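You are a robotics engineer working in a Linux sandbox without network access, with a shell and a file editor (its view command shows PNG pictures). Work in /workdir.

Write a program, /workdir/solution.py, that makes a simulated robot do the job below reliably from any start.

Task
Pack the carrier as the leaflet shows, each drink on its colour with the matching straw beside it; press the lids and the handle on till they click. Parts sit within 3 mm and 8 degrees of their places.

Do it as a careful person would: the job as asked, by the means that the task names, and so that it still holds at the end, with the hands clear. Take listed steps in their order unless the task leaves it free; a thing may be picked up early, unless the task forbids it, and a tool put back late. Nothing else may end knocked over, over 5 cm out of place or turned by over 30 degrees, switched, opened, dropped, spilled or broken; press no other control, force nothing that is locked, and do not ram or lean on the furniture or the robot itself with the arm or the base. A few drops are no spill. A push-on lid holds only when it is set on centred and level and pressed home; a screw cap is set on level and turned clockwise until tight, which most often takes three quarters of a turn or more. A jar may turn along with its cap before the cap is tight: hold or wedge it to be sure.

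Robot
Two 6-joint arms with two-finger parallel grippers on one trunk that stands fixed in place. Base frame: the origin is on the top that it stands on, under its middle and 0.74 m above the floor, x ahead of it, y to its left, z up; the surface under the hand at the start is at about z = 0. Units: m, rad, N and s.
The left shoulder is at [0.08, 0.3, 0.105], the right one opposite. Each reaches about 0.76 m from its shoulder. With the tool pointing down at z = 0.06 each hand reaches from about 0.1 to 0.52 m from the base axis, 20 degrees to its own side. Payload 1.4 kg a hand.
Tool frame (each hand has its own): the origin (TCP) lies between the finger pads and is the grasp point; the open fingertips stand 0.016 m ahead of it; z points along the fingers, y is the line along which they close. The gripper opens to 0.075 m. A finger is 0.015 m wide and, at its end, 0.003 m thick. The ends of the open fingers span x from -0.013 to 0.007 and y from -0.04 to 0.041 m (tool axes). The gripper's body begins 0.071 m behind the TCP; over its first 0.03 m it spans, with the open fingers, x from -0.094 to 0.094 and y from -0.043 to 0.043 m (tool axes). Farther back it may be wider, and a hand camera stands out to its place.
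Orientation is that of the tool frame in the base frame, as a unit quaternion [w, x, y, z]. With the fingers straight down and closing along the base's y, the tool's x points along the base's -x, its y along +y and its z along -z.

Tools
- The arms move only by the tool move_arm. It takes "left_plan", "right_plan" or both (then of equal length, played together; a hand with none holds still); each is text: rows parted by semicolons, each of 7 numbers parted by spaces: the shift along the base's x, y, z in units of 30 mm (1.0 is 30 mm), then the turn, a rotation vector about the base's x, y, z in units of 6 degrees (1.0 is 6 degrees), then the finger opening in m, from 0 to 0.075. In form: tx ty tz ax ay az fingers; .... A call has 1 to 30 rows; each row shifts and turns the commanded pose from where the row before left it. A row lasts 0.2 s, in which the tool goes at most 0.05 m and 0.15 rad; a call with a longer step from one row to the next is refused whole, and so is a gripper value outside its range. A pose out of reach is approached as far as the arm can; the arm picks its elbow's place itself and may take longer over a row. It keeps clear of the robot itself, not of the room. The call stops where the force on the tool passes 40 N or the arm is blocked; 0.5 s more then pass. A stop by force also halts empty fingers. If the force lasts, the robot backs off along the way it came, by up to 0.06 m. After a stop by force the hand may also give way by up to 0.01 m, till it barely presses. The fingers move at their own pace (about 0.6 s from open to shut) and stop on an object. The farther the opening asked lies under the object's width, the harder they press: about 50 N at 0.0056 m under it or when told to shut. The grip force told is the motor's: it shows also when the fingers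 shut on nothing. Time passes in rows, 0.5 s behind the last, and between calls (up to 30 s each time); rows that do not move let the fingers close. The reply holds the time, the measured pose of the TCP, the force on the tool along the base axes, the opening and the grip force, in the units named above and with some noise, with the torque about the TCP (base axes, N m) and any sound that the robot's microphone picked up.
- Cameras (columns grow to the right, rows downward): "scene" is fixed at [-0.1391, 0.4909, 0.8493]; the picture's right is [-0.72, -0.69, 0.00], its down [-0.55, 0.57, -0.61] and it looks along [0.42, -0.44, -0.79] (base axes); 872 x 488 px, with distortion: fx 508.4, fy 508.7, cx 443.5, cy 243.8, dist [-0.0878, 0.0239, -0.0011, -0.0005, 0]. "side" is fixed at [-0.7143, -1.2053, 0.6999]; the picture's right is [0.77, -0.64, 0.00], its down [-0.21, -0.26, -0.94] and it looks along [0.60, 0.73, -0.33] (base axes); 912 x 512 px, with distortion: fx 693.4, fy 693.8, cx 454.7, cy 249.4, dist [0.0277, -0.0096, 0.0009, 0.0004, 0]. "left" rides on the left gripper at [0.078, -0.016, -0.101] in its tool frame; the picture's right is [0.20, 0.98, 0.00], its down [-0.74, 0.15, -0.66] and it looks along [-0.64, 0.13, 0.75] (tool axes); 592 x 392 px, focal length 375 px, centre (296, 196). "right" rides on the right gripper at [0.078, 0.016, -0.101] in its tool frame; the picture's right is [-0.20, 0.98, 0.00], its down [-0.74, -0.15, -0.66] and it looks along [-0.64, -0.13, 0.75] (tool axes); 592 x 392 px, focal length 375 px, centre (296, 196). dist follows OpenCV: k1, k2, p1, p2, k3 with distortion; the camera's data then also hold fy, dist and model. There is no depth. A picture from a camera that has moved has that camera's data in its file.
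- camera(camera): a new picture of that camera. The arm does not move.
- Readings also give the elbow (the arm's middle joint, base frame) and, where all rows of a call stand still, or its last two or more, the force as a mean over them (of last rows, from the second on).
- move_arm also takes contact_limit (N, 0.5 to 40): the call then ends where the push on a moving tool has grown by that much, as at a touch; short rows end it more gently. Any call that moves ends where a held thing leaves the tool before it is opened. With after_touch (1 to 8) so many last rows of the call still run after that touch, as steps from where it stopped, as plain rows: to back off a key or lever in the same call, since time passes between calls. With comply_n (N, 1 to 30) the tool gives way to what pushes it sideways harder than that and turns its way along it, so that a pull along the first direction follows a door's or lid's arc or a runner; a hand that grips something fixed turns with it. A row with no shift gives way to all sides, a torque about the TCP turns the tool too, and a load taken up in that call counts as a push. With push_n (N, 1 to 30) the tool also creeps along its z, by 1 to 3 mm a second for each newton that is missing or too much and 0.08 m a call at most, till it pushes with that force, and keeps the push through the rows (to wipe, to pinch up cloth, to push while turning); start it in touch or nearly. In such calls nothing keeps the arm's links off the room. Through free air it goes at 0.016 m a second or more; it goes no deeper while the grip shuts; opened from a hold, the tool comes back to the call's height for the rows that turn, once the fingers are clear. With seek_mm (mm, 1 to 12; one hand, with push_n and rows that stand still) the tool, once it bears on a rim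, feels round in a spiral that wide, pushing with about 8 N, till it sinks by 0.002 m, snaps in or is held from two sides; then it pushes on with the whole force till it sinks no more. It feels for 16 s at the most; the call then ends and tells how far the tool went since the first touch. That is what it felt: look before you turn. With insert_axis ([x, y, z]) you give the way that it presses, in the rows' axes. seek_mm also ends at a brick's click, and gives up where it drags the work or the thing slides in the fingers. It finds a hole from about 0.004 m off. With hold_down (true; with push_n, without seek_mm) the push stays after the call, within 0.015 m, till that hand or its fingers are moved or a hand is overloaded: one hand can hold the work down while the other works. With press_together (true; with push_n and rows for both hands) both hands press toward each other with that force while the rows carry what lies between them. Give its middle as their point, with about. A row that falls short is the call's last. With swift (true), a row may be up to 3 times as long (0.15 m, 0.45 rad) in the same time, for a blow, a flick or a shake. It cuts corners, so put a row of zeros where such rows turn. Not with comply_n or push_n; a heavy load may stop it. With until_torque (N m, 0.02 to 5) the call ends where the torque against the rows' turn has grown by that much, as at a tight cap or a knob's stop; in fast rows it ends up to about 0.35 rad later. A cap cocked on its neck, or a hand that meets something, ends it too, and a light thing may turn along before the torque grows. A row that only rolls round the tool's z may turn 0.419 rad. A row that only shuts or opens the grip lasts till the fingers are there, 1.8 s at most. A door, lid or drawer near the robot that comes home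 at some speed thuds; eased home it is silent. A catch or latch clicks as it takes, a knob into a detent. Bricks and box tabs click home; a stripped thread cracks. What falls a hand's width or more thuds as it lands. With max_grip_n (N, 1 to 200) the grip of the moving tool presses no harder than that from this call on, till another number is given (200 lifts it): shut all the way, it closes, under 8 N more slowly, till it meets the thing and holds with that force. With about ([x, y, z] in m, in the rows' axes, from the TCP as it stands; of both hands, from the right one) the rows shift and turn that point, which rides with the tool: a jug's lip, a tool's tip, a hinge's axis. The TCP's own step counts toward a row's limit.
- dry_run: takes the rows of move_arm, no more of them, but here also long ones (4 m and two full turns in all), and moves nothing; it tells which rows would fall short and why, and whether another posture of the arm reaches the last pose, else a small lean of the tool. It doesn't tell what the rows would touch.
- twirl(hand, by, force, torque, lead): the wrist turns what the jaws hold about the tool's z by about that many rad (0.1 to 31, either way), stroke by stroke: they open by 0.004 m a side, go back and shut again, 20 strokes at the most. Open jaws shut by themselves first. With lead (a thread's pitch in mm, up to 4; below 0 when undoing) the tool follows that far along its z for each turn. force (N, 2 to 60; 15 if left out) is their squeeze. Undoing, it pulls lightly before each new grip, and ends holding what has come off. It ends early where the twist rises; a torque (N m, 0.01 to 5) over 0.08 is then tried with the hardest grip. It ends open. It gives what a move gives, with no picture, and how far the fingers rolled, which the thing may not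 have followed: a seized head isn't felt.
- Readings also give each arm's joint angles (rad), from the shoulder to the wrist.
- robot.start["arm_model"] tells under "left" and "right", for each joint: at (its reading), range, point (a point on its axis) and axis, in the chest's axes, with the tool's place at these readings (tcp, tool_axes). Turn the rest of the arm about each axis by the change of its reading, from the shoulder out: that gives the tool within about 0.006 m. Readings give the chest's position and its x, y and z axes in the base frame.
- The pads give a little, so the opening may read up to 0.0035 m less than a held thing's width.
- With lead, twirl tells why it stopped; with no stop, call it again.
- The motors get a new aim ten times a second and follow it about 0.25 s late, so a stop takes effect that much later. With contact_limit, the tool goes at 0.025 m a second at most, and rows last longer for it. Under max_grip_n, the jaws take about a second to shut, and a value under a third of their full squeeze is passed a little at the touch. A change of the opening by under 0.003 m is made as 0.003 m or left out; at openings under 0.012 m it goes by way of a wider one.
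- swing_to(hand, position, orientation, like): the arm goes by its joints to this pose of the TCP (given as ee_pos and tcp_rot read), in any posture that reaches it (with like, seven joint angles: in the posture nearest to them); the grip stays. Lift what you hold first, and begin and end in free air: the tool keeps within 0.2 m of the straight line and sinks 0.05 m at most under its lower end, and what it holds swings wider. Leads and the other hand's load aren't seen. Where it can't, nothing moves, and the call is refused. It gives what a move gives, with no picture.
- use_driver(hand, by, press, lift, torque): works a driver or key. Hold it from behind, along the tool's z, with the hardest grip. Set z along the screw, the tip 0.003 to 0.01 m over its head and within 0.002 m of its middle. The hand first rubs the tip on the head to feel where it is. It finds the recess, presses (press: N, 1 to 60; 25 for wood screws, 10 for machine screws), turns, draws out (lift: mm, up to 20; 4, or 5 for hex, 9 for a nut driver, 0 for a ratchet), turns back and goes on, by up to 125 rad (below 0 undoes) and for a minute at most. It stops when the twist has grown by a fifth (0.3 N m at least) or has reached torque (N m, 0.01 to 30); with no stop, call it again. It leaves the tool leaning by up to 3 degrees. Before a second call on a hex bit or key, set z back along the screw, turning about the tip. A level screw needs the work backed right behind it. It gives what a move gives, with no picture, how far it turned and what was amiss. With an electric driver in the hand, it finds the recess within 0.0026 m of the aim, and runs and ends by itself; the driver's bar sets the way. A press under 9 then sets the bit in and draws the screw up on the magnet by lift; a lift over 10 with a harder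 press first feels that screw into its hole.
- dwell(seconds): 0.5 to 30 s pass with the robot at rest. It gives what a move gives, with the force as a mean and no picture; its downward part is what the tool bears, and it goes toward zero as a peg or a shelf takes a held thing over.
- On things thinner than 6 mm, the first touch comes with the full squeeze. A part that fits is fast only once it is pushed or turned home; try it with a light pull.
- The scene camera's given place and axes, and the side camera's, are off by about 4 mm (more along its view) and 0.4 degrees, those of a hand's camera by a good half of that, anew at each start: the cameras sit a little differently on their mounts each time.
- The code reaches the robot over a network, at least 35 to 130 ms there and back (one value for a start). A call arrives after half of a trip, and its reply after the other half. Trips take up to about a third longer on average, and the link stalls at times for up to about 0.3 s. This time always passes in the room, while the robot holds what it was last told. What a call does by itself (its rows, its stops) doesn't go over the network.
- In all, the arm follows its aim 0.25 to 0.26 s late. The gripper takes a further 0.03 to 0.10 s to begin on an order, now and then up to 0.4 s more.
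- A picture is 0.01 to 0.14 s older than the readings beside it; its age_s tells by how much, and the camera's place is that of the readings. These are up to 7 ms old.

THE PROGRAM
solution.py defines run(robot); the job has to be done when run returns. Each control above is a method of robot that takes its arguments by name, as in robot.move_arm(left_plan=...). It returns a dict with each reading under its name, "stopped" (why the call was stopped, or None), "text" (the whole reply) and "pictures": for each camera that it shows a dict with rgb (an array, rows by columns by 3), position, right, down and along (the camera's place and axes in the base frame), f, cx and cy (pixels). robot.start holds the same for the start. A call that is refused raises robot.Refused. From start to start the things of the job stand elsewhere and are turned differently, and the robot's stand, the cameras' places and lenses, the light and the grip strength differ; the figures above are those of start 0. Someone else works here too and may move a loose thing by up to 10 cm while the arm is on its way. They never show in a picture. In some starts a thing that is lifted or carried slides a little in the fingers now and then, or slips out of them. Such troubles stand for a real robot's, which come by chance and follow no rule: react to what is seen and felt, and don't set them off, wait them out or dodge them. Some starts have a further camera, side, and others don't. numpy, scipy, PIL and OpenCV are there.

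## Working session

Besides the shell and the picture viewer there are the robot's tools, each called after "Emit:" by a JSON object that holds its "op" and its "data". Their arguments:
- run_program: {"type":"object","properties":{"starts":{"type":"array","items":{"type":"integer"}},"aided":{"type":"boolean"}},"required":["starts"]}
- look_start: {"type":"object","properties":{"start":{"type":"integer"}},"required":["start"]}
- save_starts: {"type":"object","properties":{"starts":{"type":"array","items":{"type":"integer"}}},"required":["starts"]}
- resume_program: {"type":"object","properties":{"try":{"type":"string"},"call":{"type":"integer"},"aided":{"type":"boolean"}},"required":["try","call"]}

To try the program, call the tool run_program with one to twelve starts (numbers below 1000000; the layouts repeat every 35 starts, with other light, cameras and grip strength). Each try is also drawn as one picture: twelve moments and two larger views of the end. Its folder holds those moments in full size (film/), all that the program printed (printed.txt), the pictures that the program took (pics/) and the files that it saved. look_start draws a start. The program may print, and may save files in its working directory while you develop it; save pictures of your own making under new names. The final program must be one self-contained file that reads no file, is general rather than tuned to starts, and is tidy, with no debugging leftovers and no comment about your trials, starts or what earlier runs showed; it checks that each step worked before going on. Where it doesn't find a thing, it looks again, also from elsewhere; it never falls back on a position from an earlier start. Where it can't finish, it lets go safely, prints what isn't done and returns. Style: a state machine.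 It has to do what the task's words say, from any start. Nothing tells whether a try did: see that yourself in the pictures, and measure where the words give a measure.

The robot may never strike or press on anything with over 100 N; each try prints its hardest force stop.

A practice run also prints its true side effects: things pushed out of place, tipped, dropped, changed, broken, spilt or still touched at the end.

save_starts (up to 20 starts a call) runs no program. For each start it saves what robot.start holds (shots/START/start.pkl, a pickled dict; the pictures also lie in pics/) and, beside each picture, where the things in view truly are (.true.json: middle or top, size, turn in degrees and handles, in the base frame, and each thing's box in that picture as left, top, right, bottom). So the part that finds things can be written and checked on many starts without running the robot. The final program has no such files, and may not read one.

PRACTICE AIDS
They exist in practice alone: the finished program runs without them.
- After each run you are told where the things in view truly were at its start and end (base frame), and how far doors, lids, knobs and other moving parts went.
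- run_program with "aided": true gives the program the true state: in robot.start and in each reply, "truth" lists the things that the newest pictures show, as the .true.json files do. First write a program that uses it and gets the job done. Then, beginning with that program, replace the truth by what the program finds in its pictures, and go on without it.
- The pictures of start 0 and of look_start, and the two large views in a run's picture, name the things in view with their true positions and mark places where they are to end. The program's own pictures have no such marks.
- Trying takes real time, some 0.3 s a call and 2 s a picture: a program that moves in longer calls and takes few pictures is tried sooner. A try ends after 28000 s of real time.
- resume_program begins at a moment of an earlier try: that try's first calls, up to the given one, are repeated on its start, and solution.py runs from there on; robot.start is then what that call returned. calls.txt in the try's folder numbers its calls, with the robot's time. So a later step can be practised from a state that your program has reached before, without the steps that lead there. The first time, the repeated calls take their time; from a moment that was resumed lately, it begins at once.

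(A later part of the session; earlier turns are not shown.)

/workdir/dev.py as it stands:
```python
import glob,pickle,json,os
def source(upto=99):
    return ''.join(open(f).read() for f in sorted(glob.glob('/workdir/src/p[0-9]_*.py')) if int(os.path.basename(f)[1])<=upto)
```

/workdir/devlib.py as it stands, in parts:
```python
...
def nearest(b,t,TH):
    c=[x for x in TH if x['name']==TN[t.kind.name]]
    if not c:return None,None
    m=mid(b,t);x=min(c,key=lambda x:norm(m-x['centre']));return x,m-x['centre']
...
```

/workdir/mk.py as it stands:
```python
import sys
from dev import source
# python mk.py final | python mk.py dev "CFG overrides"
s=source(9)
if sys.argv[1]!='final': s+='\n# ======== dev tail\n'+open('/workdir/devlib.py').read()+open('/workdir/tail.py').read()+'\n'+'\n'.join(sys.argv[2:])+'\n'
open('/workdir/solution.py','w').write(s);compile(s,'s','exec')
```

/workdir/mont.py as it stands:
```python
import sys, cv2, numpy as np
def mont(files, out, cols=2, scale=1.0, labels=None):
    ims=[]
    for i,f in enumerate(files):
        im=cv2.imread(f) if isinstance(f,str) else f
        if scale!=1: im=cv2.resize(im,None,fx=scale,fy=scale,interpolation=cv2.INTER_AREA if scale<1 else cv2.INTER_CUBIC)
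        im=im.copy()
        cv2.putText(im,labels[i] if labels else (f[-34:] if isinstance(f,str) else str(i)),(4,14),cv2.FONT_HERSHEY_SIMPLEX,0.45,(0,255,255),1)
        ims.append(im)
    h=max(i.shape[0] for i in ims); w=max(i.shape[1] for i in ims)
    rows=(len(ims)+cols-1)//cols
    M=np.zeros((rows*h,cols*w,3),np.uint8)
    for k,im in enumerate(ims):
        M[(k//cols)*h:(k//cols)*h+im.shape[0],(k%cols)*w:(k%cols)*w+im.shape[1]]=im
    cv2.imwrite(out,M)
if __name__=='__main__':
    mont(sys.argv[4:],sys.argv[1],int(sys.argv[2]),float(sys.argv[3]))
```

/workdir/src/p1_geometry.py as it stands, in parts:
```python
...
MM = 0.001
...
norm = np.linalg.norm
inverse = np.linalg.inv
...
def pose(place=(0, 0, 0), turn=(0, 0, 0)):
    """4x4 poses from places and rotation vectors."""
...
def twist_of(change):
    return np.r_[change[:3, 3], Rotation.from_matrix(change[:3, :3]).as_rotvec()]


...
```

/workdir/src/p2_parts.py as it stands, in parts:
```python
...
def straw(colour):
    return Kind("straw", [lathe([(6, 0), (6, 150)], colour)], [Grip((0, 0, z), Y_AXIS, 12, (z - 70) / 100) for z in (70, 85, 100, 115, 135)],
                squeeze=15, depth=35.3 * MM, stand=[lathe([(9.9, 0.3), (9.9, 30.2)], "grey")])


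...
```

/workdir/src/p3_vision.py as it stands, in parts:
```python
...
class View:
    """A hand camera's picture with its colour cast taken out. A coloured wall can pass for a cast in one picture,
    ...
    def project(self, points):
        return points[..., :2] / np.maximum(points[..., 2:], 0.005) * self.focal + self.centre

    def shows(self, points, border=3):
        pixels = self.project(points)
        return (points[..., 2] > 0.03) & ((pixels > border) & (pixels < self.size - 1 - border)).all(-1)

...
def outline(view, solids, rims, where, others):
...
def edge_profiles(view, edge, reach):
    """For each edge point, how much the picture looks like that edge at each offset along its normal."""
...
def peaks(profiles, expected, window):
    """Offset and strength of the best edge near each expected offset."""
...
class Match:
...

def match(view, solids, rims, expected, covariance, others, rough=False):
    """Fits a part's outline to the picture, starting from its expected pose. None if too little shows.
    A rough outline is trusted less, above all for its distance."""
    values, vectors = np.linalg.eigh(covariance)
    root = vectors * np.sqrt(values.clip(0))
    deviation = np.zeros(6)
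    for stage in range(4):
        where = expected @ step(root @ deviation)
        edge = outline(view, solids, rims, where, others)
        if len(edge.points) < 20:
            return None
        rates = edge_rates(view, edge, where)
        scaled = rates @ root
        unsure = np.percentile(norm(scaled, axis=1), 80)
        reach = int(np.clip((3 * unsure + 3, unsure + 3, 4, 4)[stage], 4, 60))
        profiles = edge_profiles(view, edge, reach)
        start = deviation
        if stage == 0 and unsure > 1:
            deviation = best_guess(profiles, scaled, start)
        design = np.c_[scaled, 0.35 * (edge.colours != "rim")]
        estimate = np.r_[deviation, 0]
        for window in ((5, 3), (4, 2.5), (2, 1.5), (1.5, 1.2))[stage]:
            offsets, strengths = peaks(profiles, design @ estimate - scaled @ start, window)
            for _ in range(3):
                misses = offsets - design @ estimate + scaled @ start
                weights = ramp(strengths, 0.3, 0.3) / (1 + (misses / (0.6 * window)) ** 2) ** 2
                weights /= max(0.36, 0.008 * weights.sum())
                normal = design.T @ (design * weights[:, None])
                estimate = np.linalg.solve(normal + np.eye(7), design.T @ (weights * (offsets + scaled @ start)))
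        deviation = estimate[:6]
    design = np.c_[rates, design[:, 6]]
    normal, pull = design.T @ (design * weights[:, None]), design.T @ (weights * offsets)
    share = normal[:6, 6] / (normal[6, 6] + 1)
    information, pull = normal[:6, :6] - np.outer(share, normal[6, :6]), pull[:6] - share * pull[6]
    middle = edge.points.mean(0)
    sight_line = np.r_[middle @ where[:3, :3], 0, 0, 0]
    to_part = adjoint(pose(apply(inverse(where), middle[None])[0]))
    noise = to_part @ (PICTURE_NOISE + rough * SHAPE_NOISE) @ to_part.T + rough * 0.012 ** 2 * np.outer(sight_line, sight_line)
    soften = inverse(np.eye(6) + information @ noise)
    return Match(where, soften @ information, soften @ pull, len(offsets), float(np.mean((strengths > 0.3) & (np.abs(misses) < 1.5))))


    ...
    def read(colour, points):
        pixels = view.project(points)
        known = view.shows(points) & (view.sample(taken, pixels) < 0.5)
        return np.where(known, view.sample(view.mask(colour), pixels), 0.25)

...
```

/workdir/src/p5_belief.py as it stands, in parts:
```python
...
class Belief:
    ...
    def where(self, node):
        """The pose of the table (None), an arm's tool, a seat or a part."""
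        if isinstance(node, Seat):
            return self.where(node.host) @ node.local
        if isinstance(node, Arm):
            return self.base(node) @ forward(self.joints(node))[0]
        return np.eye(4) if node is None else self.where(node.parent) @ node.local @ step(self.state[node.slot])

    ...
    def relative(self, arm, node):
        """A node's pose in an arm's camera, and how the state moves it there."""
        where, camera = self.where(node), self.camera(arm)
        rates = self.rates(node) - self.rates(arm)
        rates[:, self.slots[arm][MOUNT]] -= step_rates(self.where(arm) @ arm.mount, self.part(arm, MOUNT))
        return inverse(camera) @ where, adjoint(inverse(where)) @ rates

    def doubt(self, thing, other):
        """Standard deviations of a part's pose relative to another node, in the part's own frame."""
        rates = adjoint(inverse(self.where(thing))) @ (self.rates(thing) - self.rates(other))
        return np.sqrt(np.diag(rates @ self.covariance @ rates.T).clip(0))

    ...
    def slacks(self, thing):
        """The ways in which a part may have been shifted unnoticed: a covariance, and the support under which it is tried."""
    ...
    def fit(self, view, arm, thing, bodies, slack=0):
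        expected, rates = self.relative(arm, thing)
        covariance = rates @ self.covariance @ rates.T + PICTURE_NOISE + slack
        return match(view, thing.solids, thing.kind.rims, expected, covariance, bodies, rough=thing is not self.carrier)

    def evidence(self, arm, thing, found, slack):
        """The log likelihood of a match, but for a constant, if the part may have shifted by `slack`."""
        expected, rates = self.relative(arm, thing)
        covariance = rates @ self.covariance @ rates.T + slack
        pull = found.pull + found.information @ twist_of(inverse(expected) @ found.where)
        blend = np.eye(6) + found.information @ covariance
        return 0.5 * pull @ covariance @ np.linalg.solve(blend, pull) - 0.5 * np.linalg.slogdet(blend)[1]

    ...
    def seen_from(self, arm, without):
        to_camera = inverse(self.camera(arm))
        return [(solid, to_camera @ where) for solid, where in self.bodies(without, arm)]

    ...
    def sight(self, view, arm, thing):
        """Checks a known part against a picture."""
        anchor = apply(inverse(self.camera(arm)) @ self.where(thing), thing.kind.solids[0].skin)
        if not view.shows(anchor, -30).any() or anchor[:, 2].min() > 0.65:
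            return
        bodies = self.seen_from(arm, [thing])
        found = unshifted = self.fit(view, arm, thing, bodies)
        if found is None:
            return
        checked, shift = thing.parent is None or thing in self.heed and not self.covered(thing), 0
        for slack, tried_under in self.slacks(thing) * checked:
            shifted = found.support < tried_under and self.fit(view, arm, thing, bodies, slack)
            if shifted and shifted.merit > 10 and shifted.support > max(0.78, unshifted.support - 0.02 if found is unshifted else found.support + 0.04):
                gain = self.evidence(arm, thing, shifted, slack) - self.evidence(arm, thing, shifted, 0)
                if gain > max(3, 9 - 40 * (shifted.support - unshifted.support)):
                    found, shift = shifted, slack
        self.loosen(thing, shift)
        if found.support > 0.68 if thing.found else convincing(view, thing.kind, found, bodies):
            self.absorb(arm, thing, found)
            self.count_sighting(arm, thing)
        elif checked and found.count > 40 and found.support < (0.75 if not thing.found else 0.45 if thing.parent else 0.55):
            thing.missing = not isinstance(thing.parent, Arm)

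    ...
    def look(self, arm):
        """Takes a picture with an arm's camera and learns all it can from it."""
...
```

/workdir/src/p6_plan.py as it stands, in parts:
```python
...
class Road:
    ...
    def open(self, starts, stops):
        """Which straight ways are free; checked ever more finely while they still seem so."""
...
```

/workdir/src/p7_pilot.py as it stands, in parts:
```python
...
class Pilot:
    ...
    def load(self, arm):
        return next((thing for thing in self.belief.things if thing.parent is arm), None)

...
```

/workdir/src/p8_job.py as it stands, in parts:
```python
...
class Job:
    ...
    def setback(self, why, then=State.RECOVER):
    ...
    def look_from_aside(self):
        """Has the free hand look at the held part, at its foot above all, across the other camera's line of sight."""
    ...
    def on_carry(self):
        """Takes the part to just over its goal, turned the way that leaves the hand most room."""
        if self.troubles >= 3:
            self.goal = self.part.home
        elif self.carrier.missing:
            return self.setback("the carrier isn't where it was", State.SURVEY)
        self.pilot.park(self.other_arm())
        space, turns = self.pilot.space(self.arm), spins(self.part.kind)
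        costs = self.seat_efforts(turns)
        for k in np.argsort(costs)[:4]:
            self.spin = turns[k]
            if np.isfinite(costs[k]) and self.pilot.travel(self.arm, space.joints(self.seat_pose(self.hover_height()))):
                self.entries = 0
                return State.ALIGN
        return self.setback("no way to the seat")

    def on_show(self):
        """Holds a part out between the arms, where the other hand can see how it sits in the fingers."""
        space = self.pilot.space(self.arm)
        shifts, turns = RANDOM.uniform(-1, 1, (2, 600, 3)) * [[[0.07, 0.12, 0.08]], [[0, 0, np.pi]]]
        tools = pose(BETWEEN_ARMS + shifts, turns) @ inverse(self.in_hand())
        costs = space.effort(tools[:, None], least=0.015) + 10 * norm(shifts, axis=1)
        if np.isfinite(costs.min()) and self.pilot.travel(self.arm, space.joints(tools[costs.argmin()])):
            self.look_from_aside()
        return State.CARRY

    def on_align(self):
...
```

```bash
cd /workdir && cat > an90.py <<'E'
from rp import *
import matplotlib; 
E
cat > an90.py <<'E'
from rp import *
for n in (109,110):
    d=load('runs/041_start183/st/look%03d.pkl'%n);j=d['job'];b=j.belief;arm=j.arm;t=j.part
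    view=View(d['pic'],b.casts[arm]);bodies=b.seen_from(arm,[t])
    un=b.fit(view,arm,t,bodies);print(n,'unshifted',un.count,un.support)
    exp,rates=b.relative(arm,t)
    e=outline(view,t.solids,t.kind.rims,un.where,bodies);pr=edge_profiles(view,e,5);off,st=peaks(pr,np.zeros(len(pr)),2.5)
    px=view.project(e.points)
    for side in (-1,1):
        m=(e.normals[:,0]*side>0.8);o=np.argsort(px[m,1]);print(' side',side,' '.join('%d:%.1f'%(y,v) for y,v in zip(px[m,1][o][::2],off[m][o][::2])))
    m=np.abs(e.normals[:,0])<=0.8;print(' end',np.round(off[m],1),np.round(st[m],1))
    for slack,tu in b.slacks(t):
        s=b.fit(view,arm,t,bodies,slack);print('  slack',s.count,'%.2f'%s.support,'gain %.1f'%(b.evidence(arm,t,s,slack)-b.evidence(arm,t,s,0)),twist_of(inverse(exp)@s.where)*[1000,1000,1000,57,57,57])
    cv2.imwrite('/tmp/z%d.png'%n,cv2.resize(np.asarray(d['pic']['rgb'])[:240,230:370,::-1],None,fx=4,fy=4,interpolation=cv2.INTER_NEAREST))
E
python an90.py; python mont.py /tmp/m5.png 2 1 /tmp/z109.png /tmp/z110.png
grep -H -A14 "SHIFT.*straw held" runs/0{27,28,29,30,31,32,35,37,39}_*/log.txt | grep "SHIFT.*straw held\|  look" | grep -A1 SHIFT | grep -v "^--" | sed 's/runs.//; s/.log.txt//; s/missing.*//' | cut -c1-200 | head -120
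```

```text
109 unshifted 69 1.0
 side -1 5:-0.3 13:0.5 21:-0.4 29:-0.3 37:-1.3 45:-0.0 53:-0.0 61:0.4 69:0.5 77:-0.1 85:-0.8 93:-0.9 101:1.0 109:1.1 117:1.6 125:-0.4
 side 1 4:0.0 12:-0.2 20:-0.1 28:-0.1 35:-0.3 43:-0.5 51:0.9 59:0.7 67:0.6 75:0.5 83:0.4 91:-0.1 99:0.1 107:0.0 115:-0.0 123:-0.2
 end [-0.5 -0.2 -0.   0.1  0.3  0.3] [0.7 0.7 0.7 0.7 0.7 0.7]
  slack 69 1.00 gain -2.5 [ 0.5 -1.  -0.1 -0.7 -0.2 -0. ]
  slack 75 0.97 gain -0.9 [ 7.  -1.5  1.9 -0.9 -4.4 -0.1]
  slack 83 0.83 gain 4.9 [ 7.8 -1.6 -1.1 -1.1 -6.  -0.1]
110 unshifted 69 0.927536231884058
 side -1 5:0.0 13:-0.3 21:-0.3 29:-0.5 37:-0.4 45:-1.0 53:1.1 61:1.1 69:-0.4 77:-0.5 85:-0.6 93:-0.7 101:0.4 109:0.4 117:-0.1 125:0.1
 side 1 5:-0.9 13:0.1 21:-1.7 29:0.2 37:-0.1 45:0.1 53:0.2 61:0.2 69:0.7 77:-1.1 85:-0.9 93:-0.6 101:-0.4 109:-0.2 117:1.2 125:1.6
 end [-0.1 -0.2 -0.3  1.  -0.9 -1.2] [0.7 0.7 0.7 0.7 0.7 0.7]
  slack 69 0.91 gain -2.5 [ 4.2  1.   0.4  0.7 -1.9  0. ]
  slack 70 0.94 gain 8.4 [20.2 -1.9 -1.3 -0.7 -9.5 -0. ]
  slack 70 0.94 gain 7.5 [ 21.   -2.1  -1.7  -0.8 -10.    0.1]
027_start94:  SHIFT green straw held [-5.   8.4  2.6] [ 4.2  2.5 -0. ]
027_start94-  look 112 right 0.5s part green straw seen 1 true [460. 230. 118.] tilt 4 yaw -40.0 err-vs-host [-0.4  0.8  2.3] | off [ 5.   1.2 37.2] tilt 2.8 doubt [0.8 0.9 1.2] 
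027_start94:  SHIFT pink straw held [-4.9  4.6 -0.1] [ 2.3  2.4 -0. ]
027_start94-  look 137 right 0.5s part pink straw seen 1 true [229. 268. 124.] tilt 4 yaw -27.0 err-vs-host [0.2 0.7 0.5] | off [-4.2 -5.  41.4] tilt 3.3 doubt [0.6 0.5 0.3] 
027_start94:  SHIFT yellow straw held [-12.7 -10.4   2.6] [-5.5  6.9  0.1]
027_start94-  look 164 right 0.3s part yellow straw seen 1 true [ 479. -134.  108.] tilt 4 yaw -133.0 err-vs-host [-1.1  0.7  0.3] | off [ 2.6 -1.3 30.1] tilt 3.7 doubt [5.1 4.5 0.9] 
028_start113:  SHIFT green straw held [-3.9  0.8  0.6] [ 0.3  1.2 -0. ]
028_start113-  look 106 left 0.7s part green straw seen 1 true [ 415. -118.  122.] tilt 1 yaw -63.0 err-vs-host [-0.2 -0.4 -0.1] | off [ 3.9 -2.7 38.7] tilt 0.5 doubt [0.8 0.6 0.5] 
029_start117:  SHIFT green straw held [-5.9 10.5  1. ] [5.6 3.2 0. ]
029_start117-  look 134 right 0.6s part green straw seen 1 true [216. 129. 124.] tilt 5 yaw -72.0 err-vs-host [ 0.1 -0.3  0.7] | off [ 8.3 -8.2 41.8] tilt 5.0 doubt [1.2 2.9 2.3] 
029_start118:  SHIFT yellow straw held [-3.3  2.5 -0.1] [ 1.   1.3 -0. ]
029_start118-  look 129 right 0.6s part yellow straw seen 1 true [311. 332. 123.] tilt 0 yaw -28.0 err-vs-host [-0.8 -0.3  0.8] | off [ 1.8 -4.3 40.6] tilt 0.5 doubt [0.8 0.4 0.4] 
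029_start119:  SHIFT blue straw held [-4.1  0.5  0. ] [ 0.2  1.5 -0. ]
029_start119-  look 104 left 0.7s part blue straw seen 1 true [462.  66. 122.] tilt 2 yaw -49.0 err-vs-host [0.3 0.  0.1] | off [-3.7  2.  38.9] tilt 1.2 doubt [0.6 0.8 0.5] 
029_start121:  SHIFT pink straw held [-4.   0.5  0. ] [0.2 1.3 0. ]
029_start121-  look 115 right 0.5s part pink straw seen 1 true [408. 320. 121.] tilt 1 yaw -73.0 err-vs-host [-0.9  0.   2.5] | off [ 0.7 -4.5 40.3] tilt 0.8 doubt [0.8 0.8 0.7] 
029_start125:  SHIFT yellow straw held [-13.8  -9.2   0.9] [-4.5  6.9  0. ]
029_start125-  look 158 left 0.3s part yellow straw seen 1 true [ 467. -134.  118.] tilt 7 yaw -79.0 err-vs-host [-3.5 -0.6 -0.9] | off [-9.7 -9.9 39.6] tilt 7.2 doubt [4.6 4.1 2. ] 
039_start163:  SHIFT blue straw held [-4.   0.4  0.3] [0.1 1.4 0. ]
039_start163-  look 109 right 0.6s part blue straw seen 1 true [409. 333. 125.] tilt 0 yaw -63.0 err-vs-host [0.8 0.5 0.7] | off [-0.5  2.2 42.5] tilt 0.5 doubt [0.8 0.8 0.6] 
039_start169:  SHIFT blue straw held [-5.4 -0.  -0.2] [0.  2.4 0. ]
039_start169-  look 99 left 0.7s part blue straw seen 1 true [460.  70. 118.] tilt 2 yaw -50.0 err-vs-host [ 0.3 -0.2 -2. ] | off [ 2.5  2.  32.9] tilt 1.5 doubt [ 0.7  1.1 11.5] 
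039_start169:  SHIFT blue straw held [-4.   0.7 -0.1] [0.3 1.6 0. ]
039_start169-  look 102 left 0.7s part blue straw seen 1 true [457.  66. 122.] tilt 1 yaw -51.0 err-vs-host [ 0.1 -0.5  0.9] | off [-2.1  1.3 39.7] tilt 1.3 doubt [1.  0.7 0.5] 
039_start172:  SHIFT blue straw held [-5.2  8.3  0.3] [4.3 2.7 0. ]
039_start172-  look 117 right 0.7s part blue straw seen 1 true [417. 154. 123.] tilt 4 yaw -53.0 err-vs-host [-0.6 -1.   0.9] | off [-7.9  1.2 40.9] tilt 4.1 doubt [1.7 2.6 1.8] 
039_start186:  SHIFT pink straw held [-23.   -2.5   2.3] [-1.4 11.4 -0.3]
039_start186-  look 107 right 0.3s part pink straw seen 1 true [471. -85. 135.] tilt 0 yaw -90.0 err-vs-host [-10.2  -1.8   0. ] | off [-73.2 168.2  53.2] tilt 11.0 doubt [5.  1.3 0.7] 
039_start186:  SHIFT pink straw held [16.4  3.1 -3.5] [ 1.5 -8.7  0.3]
039_start186-  look 110 left 0.7s part pink straw seen 1 true [420.  92. 122.] tilt 11 yaw -58.0 err-vs-host [-0.6  0.4 -3.2] | off [-12.  -12.3  36.6] tilt 9.3 doubt [0.9 1.3 1.3] 
039_start186:  SHIFT pink straw held [-8.8 -2.9  5.7] [-1.5  5.  -0.2]
039_start186-  look 111 right 0.4s part pink straw seen 1 true [410.  85. 138.] tilt 7 yaw -58.0 err-vs-host [-2.8 -1.9  0.1] | off [ 4.   8.8 55. ] tilt 0.8 doubt [5.  1.2 0.7] 
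039_start186:  SHIFT pink straw held [11.2  1.9  0.5] [ 1.1 -6.4 -0.1]
039_start186-  look 113 left 0.6s part pink straw seen 1 true [414.  91. 122.] tilt 6 yaw -58.0 err-vs-host [-1.6  0.3  1.7] | off [-2.1 -5.5 40.8] tilt 5.3 doubt [0.7 0.6 0.5] 
039_start186:  SHIFT blue straw held [0.4 0.3 6.5] [-0.1  0.1 -0. ]
039_start186-  look 131 left 0.4s part blue straw seen 1 true [230. 277. 118.] tilt 1 yaw -59.0 err-vs-host [-0.1  1.3  5.5] | off [  0.5 -10.3  40.4] tilt 1.6 doubt [1.5 2.  3.4] 
039_start186:  SHIFT blue straw held [-2.4 -2.8 -2.8] [-1.2  1.   0. ]
039_start186-  look 132 right 0.3s part blue straw seen 1 true [230. 275. 125.] tilt 1 yaw -59.0 err-vs-host [-0.4  1.1  2.9] | off [ 0.  -6.  44.7] tilt 0.5 doubt [1.6 1.7 2.8] 
039_start195:  SHIFT green straw held [-2.8  3.7  0.2] [1.5 1.2 0. ]
039_start195-  look 98 right 0.5s part green straw seen 1 true [446. 244. 121.] tilt 2 yaw -36.0 err-vs-host [-0.3 -0.4  0.5] | off [-6.  -1.9 38.3] tilt 1.1 doubt [0.6 0.7 0.5] 
039_start199:  SHIFT blue straw held [-2.6  4.1  0. ] [ 2.1  1.4 -0. ]
039_start199-  look 121 right 0.6s part blue straw seen 1 true [425.  99. 123.] tilt 2 yaw -56.0 err-vs-host [0.4 0.2 0.2] | off [-4.5 -1.8 40.1] tilt 1.7 doubt [0.5 0.6 0.3] 
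```

View /tmp/m5.png

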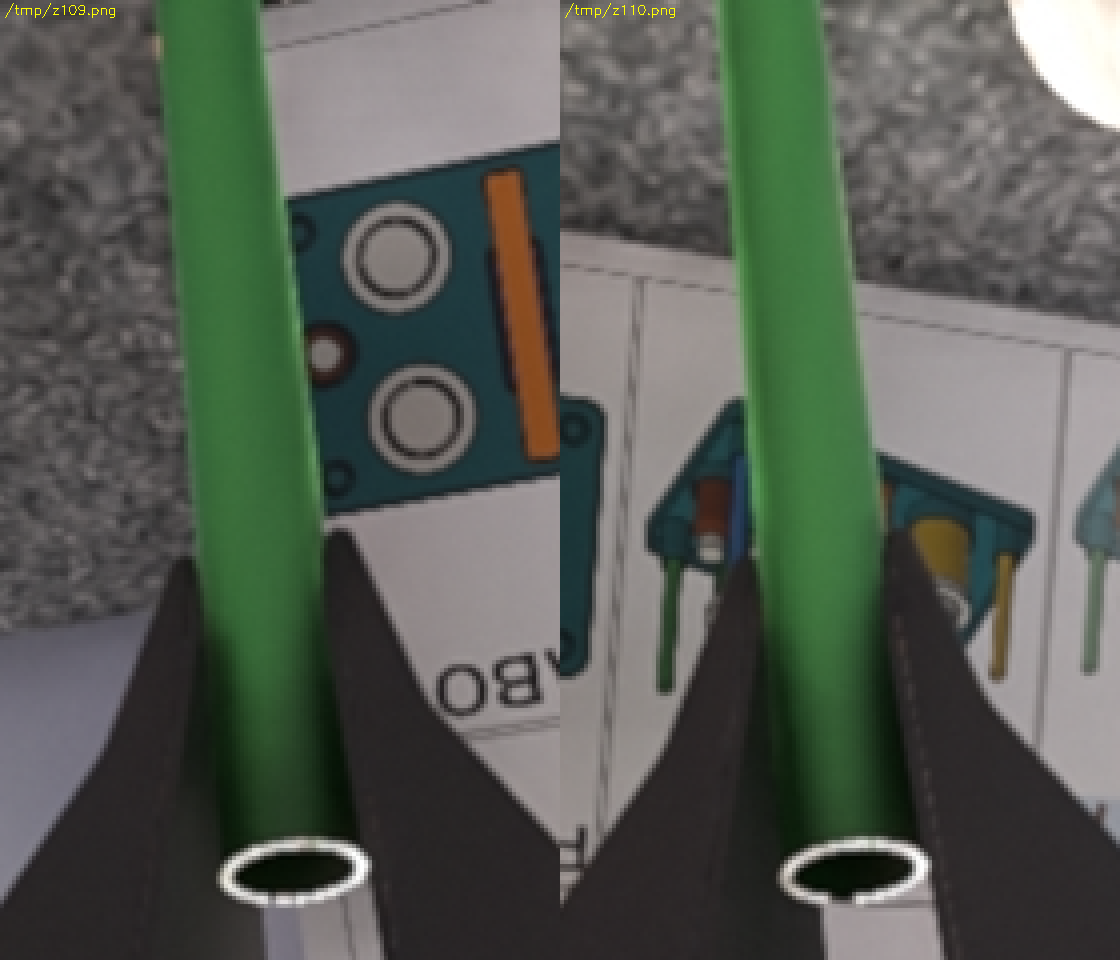

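```bash
cd /workdir && sed -n '/^class Kind/,/^def /p' src/p2_parts.py | head -40; grep -n "match(" src/*.py; cp -r src src_bak16
python - <<'E'
import re
def sub(f,a,b):
    s=open(f).read();assert s.count(a)==1,(f,a,s.count(a));open(f,'w').write(s.replace(a,b))
f='src/p3_vision.py'
sub(f,'''def match(view, solids, rims, expected, covariance, others, rough=False):
    """Fits a part's outline to the picture, starting from its expected pose. None if too little shows.
    A rough outline is trusted less, above all for its distance."""''','''def match(view, solids, rims, expected, covariance, others, rough=False, sheen=0.0):
    """Fits a part's outline to the picture, starting from its expected pose. None if too little shows.
    A rough outline is trusted less, above all for its distance. Edges may all seem a little too far out or in,
    and on a glossy part that error may change along its length by about `sheen` pixels."""''')
sub(f,'''        design = np.c_[scaled, 0.35 * (edge.colours != "rim")]
        estimate = np.r_[deviation, 0]
''','''        along = edge.points @ where[:3, 2]
        biases = np.c_[0.35 * (edge.colours != "rim"), sheen * (along - along.mean()) / max(along.std(), MM)]
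        design, estimate = np.c_[scaled, biases], np.r_[deviation, 0, 0]
''')
sub(f,'normal + np.eye(7)','normal + np.eye(8)')
sub(f,'''    design = np.c_[rates, design[:, 6]]
''','''    design = np.c_[rates, biases]
''')
sub(f,'''    share = normal[:6, 6] / (normal[6, 6] + 1)
    information, pull = normal[:6, :6] - np.outer(share, normal[6, :6]), pull[:6] - share * pull[6]
''','''    share = normal[:6, 6:] @ inverse(normal[6:, 6:] + np.eye(2))
    information, pull = normal[:6, :6] - share @ normal[6:, :6], pull[:6] - share @ pull[6:]
''')
sub('src/p5_belief.py','bodies, rough=thing is not self.carrier)','bodies, thing is not self.carrier, thing.kind.sheen)')
sub('src/p8_job.py','''        return self.setback("no way to the seat")
''','''        self.look_from_aside()
        return self.setback("no way to the seat")
''')
E
grep -n "^inverse\|^def inverse\|inverse" src/p1_geometry.py | head -3
```

```text
class Kind:
    """A sort of part. Its frame has the origin under its middle and z up; the first solid is the one searched for."""
    name: str
    solids: list
    grips: list = field(default_factory=list)
    round: bool = True
    squeeze: float = 25.0                        # N
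    max_tilt: float = 50 * DEG                   # while carried
    easy_lean: float = 35 * DEG                  # of the hand that holds it
    depth: float = 0.0                           # how far it goes down into its seat
    droop: float = 0.0                           # how far it can slide down in the fingers and still be held
    press: float = 0.0                           # N to press it home, if it clicks
    crown: float = 0.0                           # the height of a flat top that shut fingertips can press on
    topples: bool = True                         # when it is dropped
    stand: list = field(default_factory=list)    # the sleeves it is handed out in
    rims: dict = field(default_factory=dict)     # level edges that are no part of its silhouette
    marks: dict = field(default_factory=dict)    # points of another colour

    def __post_init__(self):
        self.skin = np.vstack([solid.skin for solid in self.solids])
        self.foot = self.skin[self.skin[:, 2] < 25 * MM]
        fallen = about(Y_AXIS, 90 * DEG)
        self.fallen = pose(-apply(fallen, self.skin)[:, 2].min() * UP) @ fallen


def circles(*rings):
src/p3_vision.py:215:def match(view, solids, rims, expected, covariance, others, rough=False):
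src/p5_belief.py:238:        return match(view, thing.solids, thing.kind.rims, expected, covariance, bodies, rough=thing is not self.carrier)
src/p5_belief.py:272:        found = match(view, OPEN_FINGERS.solids, {}, expected, rates @ self.covariance @ rates.T + PICTURE_NOISE, palm)
24:inverse = np.linalg.inv
```

```bash
cd /workdir && python - <<'E'
def sub(f,a,b):
    s=open(f).read();assert s.count(a)==1,(f,a,s.count(a));open(f,'w').write(s.replace(a,b))
f='src/p2_parts.py'
sub(f,'''    topples: bool = True ''','''    sheen: float = 0.0                           # pixels by which gloss makes it seem to taper
    topples: bool = True ''')
sub(f,'squeeze=15, depth=35.3 * MM, stand=','squeeze=15, depth=35.3 * MM, sheen=0.5, stand=')
E
cat > an91.py <<'E'
# sequential replay of the looks with a held straw, from the state at the first one; old (sheen 0) against new
from rp import *
import re
def episodes(run):
    L=open(f'runs/{run}/log.txt').read().split('\n');E=[];cur=None
    for l in L:
        if l.startswith('LIFT') and 'straw' in l:cur=[];E.append(cur)
        elif l.startswith(('RELEASE','LET_GO','APPROACH')):cur=None
        m=re.match(r'  look (\d+)',l)
        if m and cur is not None:cur.append(int(m[1]))
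    return [e for e in E if e]
def play(run,ep,sheen):
    D=[load(f'runs/{run}/st/look{n:03d}.pkl') for n in ep];j=D[0]['job'];b=j.belief;t=j.part;t.kind.sheen=sheen;out=[]
    for d in D:
        for a,o in zip(b.arms,d['job'].arms):a.q,a.aim,a.opening=o.q.copy(),o.aim.copy(),o.opening
        arm=next(a for a in b.arms if a.side==d['side']);arm.shoot=lambda:d['pic']
        keep=b.things;b.look(arm)
        x,y=nearest(b,t,d['truth']),nearest(b,b.carrier,d['truth'])
        if x[0] and y[0]:out.append((b.looks,arm is t.parent,norm((x[1]-y[1])[:2])*1000,np.degrees(np.arccos(min(1,b.where(t)[2,2])))-x[0]['tilt'],(x[1]-y[1])[2]*1000,norm(b.doubt(t,b.carrier)[:2])*1000))
    return np.array(out)
if __name__=='__main__':
  for a in sys.argv[2:]:
    run,_,at=a.partition(':')
    for ep in episodes(run):
        if at and int(at) not in ep:continue
        for sh in eval(sys.argv[1]):
            o=play(run,ep[:14],sh)
            if len(o):print(run,'%.1f'%sh,' '.join('%d%s %.1f/%.0f'%(n,'o' if own else 'X',e,ti) for n,own,e,ti,z,db in o),flush=True)
E
export OMP_NUM_THREADS=1; (timeout 250 python an91.py "(0,.3,.5,.8)" 041_start183:110 039_start186:107 > o1.txt 2>&1 &  timeout 250 python an91.py "(0,.5)" 027_start94:164 029_start125:158 039_start169:99 039_start172:117 039_start186:131 > o2.txt 2>&1; wait); cat o1.txt o2.txt
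```

```text
041_start183 0.0 109o 1.3/0 110o 7.5/9 111o 7.4/-8 112X 1.3/-1 113o 8.3/-3 114o 8.2/-8 115X 2.5/-0 116o 8.0/3
041_start183 0.3 109o 1.2/0 110o 0.9/0 111o 0.8/-0 112X 0.7/0 113o 0.1/-1 114o 0.7/-1 115X 0.9/-0 116o 0.9/-0
041_start183 0.5 109o 1.4/0 110o 1.2/0 111o 1.0/-0 112X 0.8/0 113o 0.1/-1 114o 0.8/-1 115X 0.9/-0 116o 0.9/-0
041_start183 0.8 109o 1.4/0 110o 1.2/0 111o 1.1/-0 112X 0.8/0 113o 0.2/-0 114o 0.8/-1 115X 0.9/-0 116o 0.9/-0
039_start186 0.0 107o 9.8/10 108o 6.1/-9 109o 5.3/-10 110X 1.2/-2 111o 1.0/-1 112o 0.7/-2 113X 1.8/-0 114o 0.8/-1 115o 1.8/-1 116X 1.7/-1 117o 1.6/-0 118o 1.1/-1 119o 0.9/-1 120X 1.3/-1
039_start186 0.3 107o 2.1/1 108o 0.7/1 109o 0.7/-0 110X 1.5/-1 111o 1.3/-0 112o 1.1/-1 113X 2.0/0 114o 1.0/0 115o 1.9/-0 116X 1.8/-1 117o 1.7/-0 118o 1.4/-0 119o 1.1/-1 120X 1.3/-1
039_start186 0.5 107o 1.9/1 108o 0.4/1 109o 0.4/0 110X 1.5/-0 111o 1.4/-0 112o 1.1/-1 113X 2.0/0 114o 1.0/0 115o 1.9/-0 116X 1.9/-0 117o 1.7/0 118o 1.4/-0 119o 1.1/-1 120X 1.3/-1
039_start186 0.8 107o 1.8/1 108o 0.3/1 109o 0.3/1 110X 1.5/-0 111o 1.4/0 112o 1.2/-1 113X 2.0/0 114o 1.0/0 115o 1.9/-0 116X 1.9/-0 117o 1.7/0 118o 1.4/-0 119o 1.1/-1 120X 1.3/-1
Traceback (most recent call last):
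  File "/workdir/an91.py", line 27, in <module>
    o=play(run,ep[:14],sh)
  File "/workdir/an91.py", line 17, in play
    keep=b.things;b.look(arm)
                  ~~~~~~^^^^^
  File "<string>", line 1134, in look
AttributeError: 'Belief' object has no attribute 'casts'
```

```bash
cd /workdir && sed -i 's/t.kind.sheen=sheen;out=\[\]/t.kind.sheen=sheen;out=[];b.__dict__.setdefault("casts",{a:[] for a in b.arms})/' an91.py && cat > an92.py <<'E'
from an91 import *
A={0:[],.4:[]}
for run in sys.argv[1:]:
    for ep in episodes(run):
        R={sh:play(run,ep[:10],sh) for sh in A}
        if len(R[0]) and len(R[0])==len(R[.4]):
            for sh in A:A[sh].append(R[sh])
            if np.abs(R[0][:,2]-R[.4][:,2]).max()>1:
                for sh in A:print(run,'%.1f'%sh,' '.join('%d%s %.1f/%.0f'%(n,'o' if own else 'X',e,ti) for n,own,e,ti,z,db in R[sh]),flush=True)
for sh in A:
    a=np.vstack(A[sh]);print(sh,len(A[sh]),len(a),'rms xy %.2f tilt %.2f z %.2f'%tuple(np.sqrt((a[:,2:5]**2).mean(0))),'max',a[:,2].max(),'doubt',a[:,5].mean())
E
export OMP_NUM_THREADS=1; (timeout 400 python an92.py $(cd runs; ls -d 039_start1{63,64,65,66,69,71,72}) 035_start139 > o1.txt 2>&1 &  (timeout 100 python an91.py "(0,.4)" 027_start94:164 029_start125:158;  timeout 300 python an92.py $(cd runs; ls -d 039_start1{74,86,87,95,99}) 037_start146) > o2.txt 2>&1; wait); cat o1.txt o2.txt
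```

```text
039_start164 0.0 115o 0.7/0 116o 1.2/-1 117o 1.1/-0 118X 1.5/-0 119o 2.0/1
039_start164 0.4 115o 0.8/-1 116o 2.4/1 117o 2.9/1 118X 1.6/0 119o 2.2/1
0 32 178 rms xy 1.71 tilt 0.69 z 0.71 max 5.9332504910498285 doubt 1.5620969982351025
0.4 32 178 rms xy 1.73 tilt 0.69 z 0.76 max 5.907765798584499 doubt 1.680143754798688
027_start94 0.0 143o 1.5/0 144o 1.5/0 145o 0.9/-1 146o 1.2/-1 147o 1.3/-1 148o 1.1/-0 149o 1.5/-0 150o 1.6/0 151o 1.6/-0 152o 1.3/0 153o 1.2/0 154o 1.5/1 155o 1.0/0 156o 1.5/1
027_start94 0.4 143o 1.4/0 144o 1.5/0 145o 0.8/-1 146o 1.1/-0 147o 1.2/-0 148o 1.0/-0 149o 1.4/0 150o 1.5/1 151o 1.4/0 152o 1.1/0 153o 1.0/1 154o 1.4/1 155o 0.8/1 156o 1.4/1
029_start125 0.0 131o 3.1/1 132o 2.3/1 133o 2.0/-1 134o 1.3/-0 135o 1.2/-0 136o 1.3/-1 137o 1.8/-1 138X 1.5/-0 139o 2.0/1 140o 2.2/-1 141o 1.8/-0 142o 2.0/-0 143o 1.5/-0 144o 2.0/-1
029_start125 0.4 131o 3.4/1 132o 2.3/1 133o 1.9/-1 134o 1.4/-1 135o 1.1/-1 136o 1.2/-1 137o 1.9/-1 138X 1.6/-0 139o 2.0/0 140o 2.2/-0 141o 1.8/-0 142o 2.0/-0 143o 1.5/0 144o 2.0/-1
039_start186 0.0 107o 10.1/11 108o 6.4/-10 109o 5.5/-10 110X 1.6/-2 111o 1.2/-2 112o 1.0/-2 113X 1.8/-1 114o 0.8/-1 115o 1.8/-1 116X 1.7/-1
039_start186 0.4 107o 2.0/1 108o 0.5/1 109o 0.5/0 110X 1.5/-1 111o 1.4/-0 112o 1.1/-1 113X 2.0/0 114o 1.0/0 115o 1.9/-0 116X 1.9/-0
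0 20 119 rms xy 1.87 tilt 1.74 z 0.91 max 10.109418949590644 doubt 1.651432401081606
0.4 20 119 rms xy 1.46 tilt 0.53 z 1.19 max 4.070407166934379 doubt 1.7543447756329482
```

```bash
cd /workdir && export OMP_NUM_THREADS=1 && cat > an93.py <<'E'
from an91 import *
for run,ep in (('027_start94',[162,163,164,165,166]),('029_start125',[156,157,158,159,160]),('039_start172',[116,117,118]),('029_start117',[133,134,135])):
    for sh in (0,.4):
        print(run,sh,' '.join('%d%s %.1f/%.0f'%(n,'o' if own else 'X',e,ti) for n,own,e,ti,z,db in play(run,ep,sh)))
E
python an93.py; sed -i 's/sheen=0.5, stand/sheen=0.4, stand/' src/p2_parts.py; python mk.py final && cp solution.py final_v6.py && diff final_v5.py final_v6.py; python -m pyflakes solution.py 2>&1 | head; awk 'length>160' solution.py | wc -l
```

```text
027_start94 0 162o 2.4/0 163o 2.4/-0 164o 1.2/-1 165o 0.6/-0 166o 1.6/-0
027_start94 0.4 162o 2.3/0 163o 2.3/0 164o 1.4/-1 165o 1.3/-2 166o 0.9/5
029_start125 0 156o 3.5/2 157o 3.2/-6 158X 3.6/0 159o 4.1/-1 160o 4.0/1
029_start125 0.4 156o 3.5/2 157o 3.2/-6 158X 4.2/-0 159o 4.3/-1 160o 3.9/1
039_start172 0 116o 2.5/-3 117X 1.1/0 118o 1.7/0
039_start172 0.4 116o 2.4/-3 117X 1.0/0 118o 1.7/0
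029_start117 0 133o 3.9/-4 134X 0.4/-1 135o 1.5/0
029_start117 0.4 133o 3.8/-4 134X 0.4/-0 135o 1.8/-0
278a279
>     sheen: float = 0.0                           # pixels by which gloss makes it seem to taper
304c305
<                 squeeze=15, depth=35.3 * MM, stand=[lathe([(9.9, 0.3), (9.9, 30.2)], "grey")])
---
>                 squeeze=15, depth=35.3 * MM, sheen=0.4, stand=[lathe([(9.9, 0.3), (9.9, 30.2)], "grey")])
539c540
< def match(view, solids, rims, expected, covariance, others, rough=False):
---
> def match(view, solids, rims, expected, covariance, others, rough=False, sheen=0.0):
541c542,543
<     A rough outline is trusted less, above all for its distance."""
---
>     A rough outline is trusted less, above all for its distance. Edges may all seem a little too far out or in,
>     and on a glossy part that error may change along its length by about `sheen` pixels."""
558,559c560,562
<         design = np.c_[scaled, 0.35 * (edge.colours != "rim")]
<         estimate = np.r_[deviation, 0]
---
>         along = edge.points @ where[:3, 2]
>         biases = np.c_[0.35 * (edge.colours != "rim"), sheen * (along - along.mean()) / max(along.std(), MM)]
>         design, estimate = np.c_[scaled, biases], np.r_[deviation, 0, 0]
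567c570
<                 estimate = np.linalg.solve(normal + np.eye(7), design.T @ (weights * (offsets + scaled @ start)))
---
>                 estimate = np.linalg.solve(normal + np.eye(8), design.T @ (weights * (offsets + scaled @ start)))
569c572
<     design = np.c_[rates, design[:, 6]]
---
>     design = np.c_[rates, biases]
571,572c574,575
<     share = normal[:6, 6] / (normal[6, 6] + 1)
<     information, pull = normal[:6, :6] - np.outer(share, normal[6, :6]), pull[:6] - share * pull[6]
---
>     share = normal[:6, 6:] @ inverse(normal[6:, 6:] + np.eye(2))
>     information, pull = normal[:6, :6] - share @ normal[6:, :6], pull[:6] - share @ pull[6:]
1006c1009
<         return match(view, thing.solids, thing.kind.rims, expected, covariance, bodies, rough=thing is not self.carrier)
---
>         return match(view, thing.solids, thing.kind.rims, expected, covariance, bodies, thing is not self.carrier, thing.kind.sheen)
1892a1896
>         self.look_from_aside()
python3.13: No module named pyflakes
0
```

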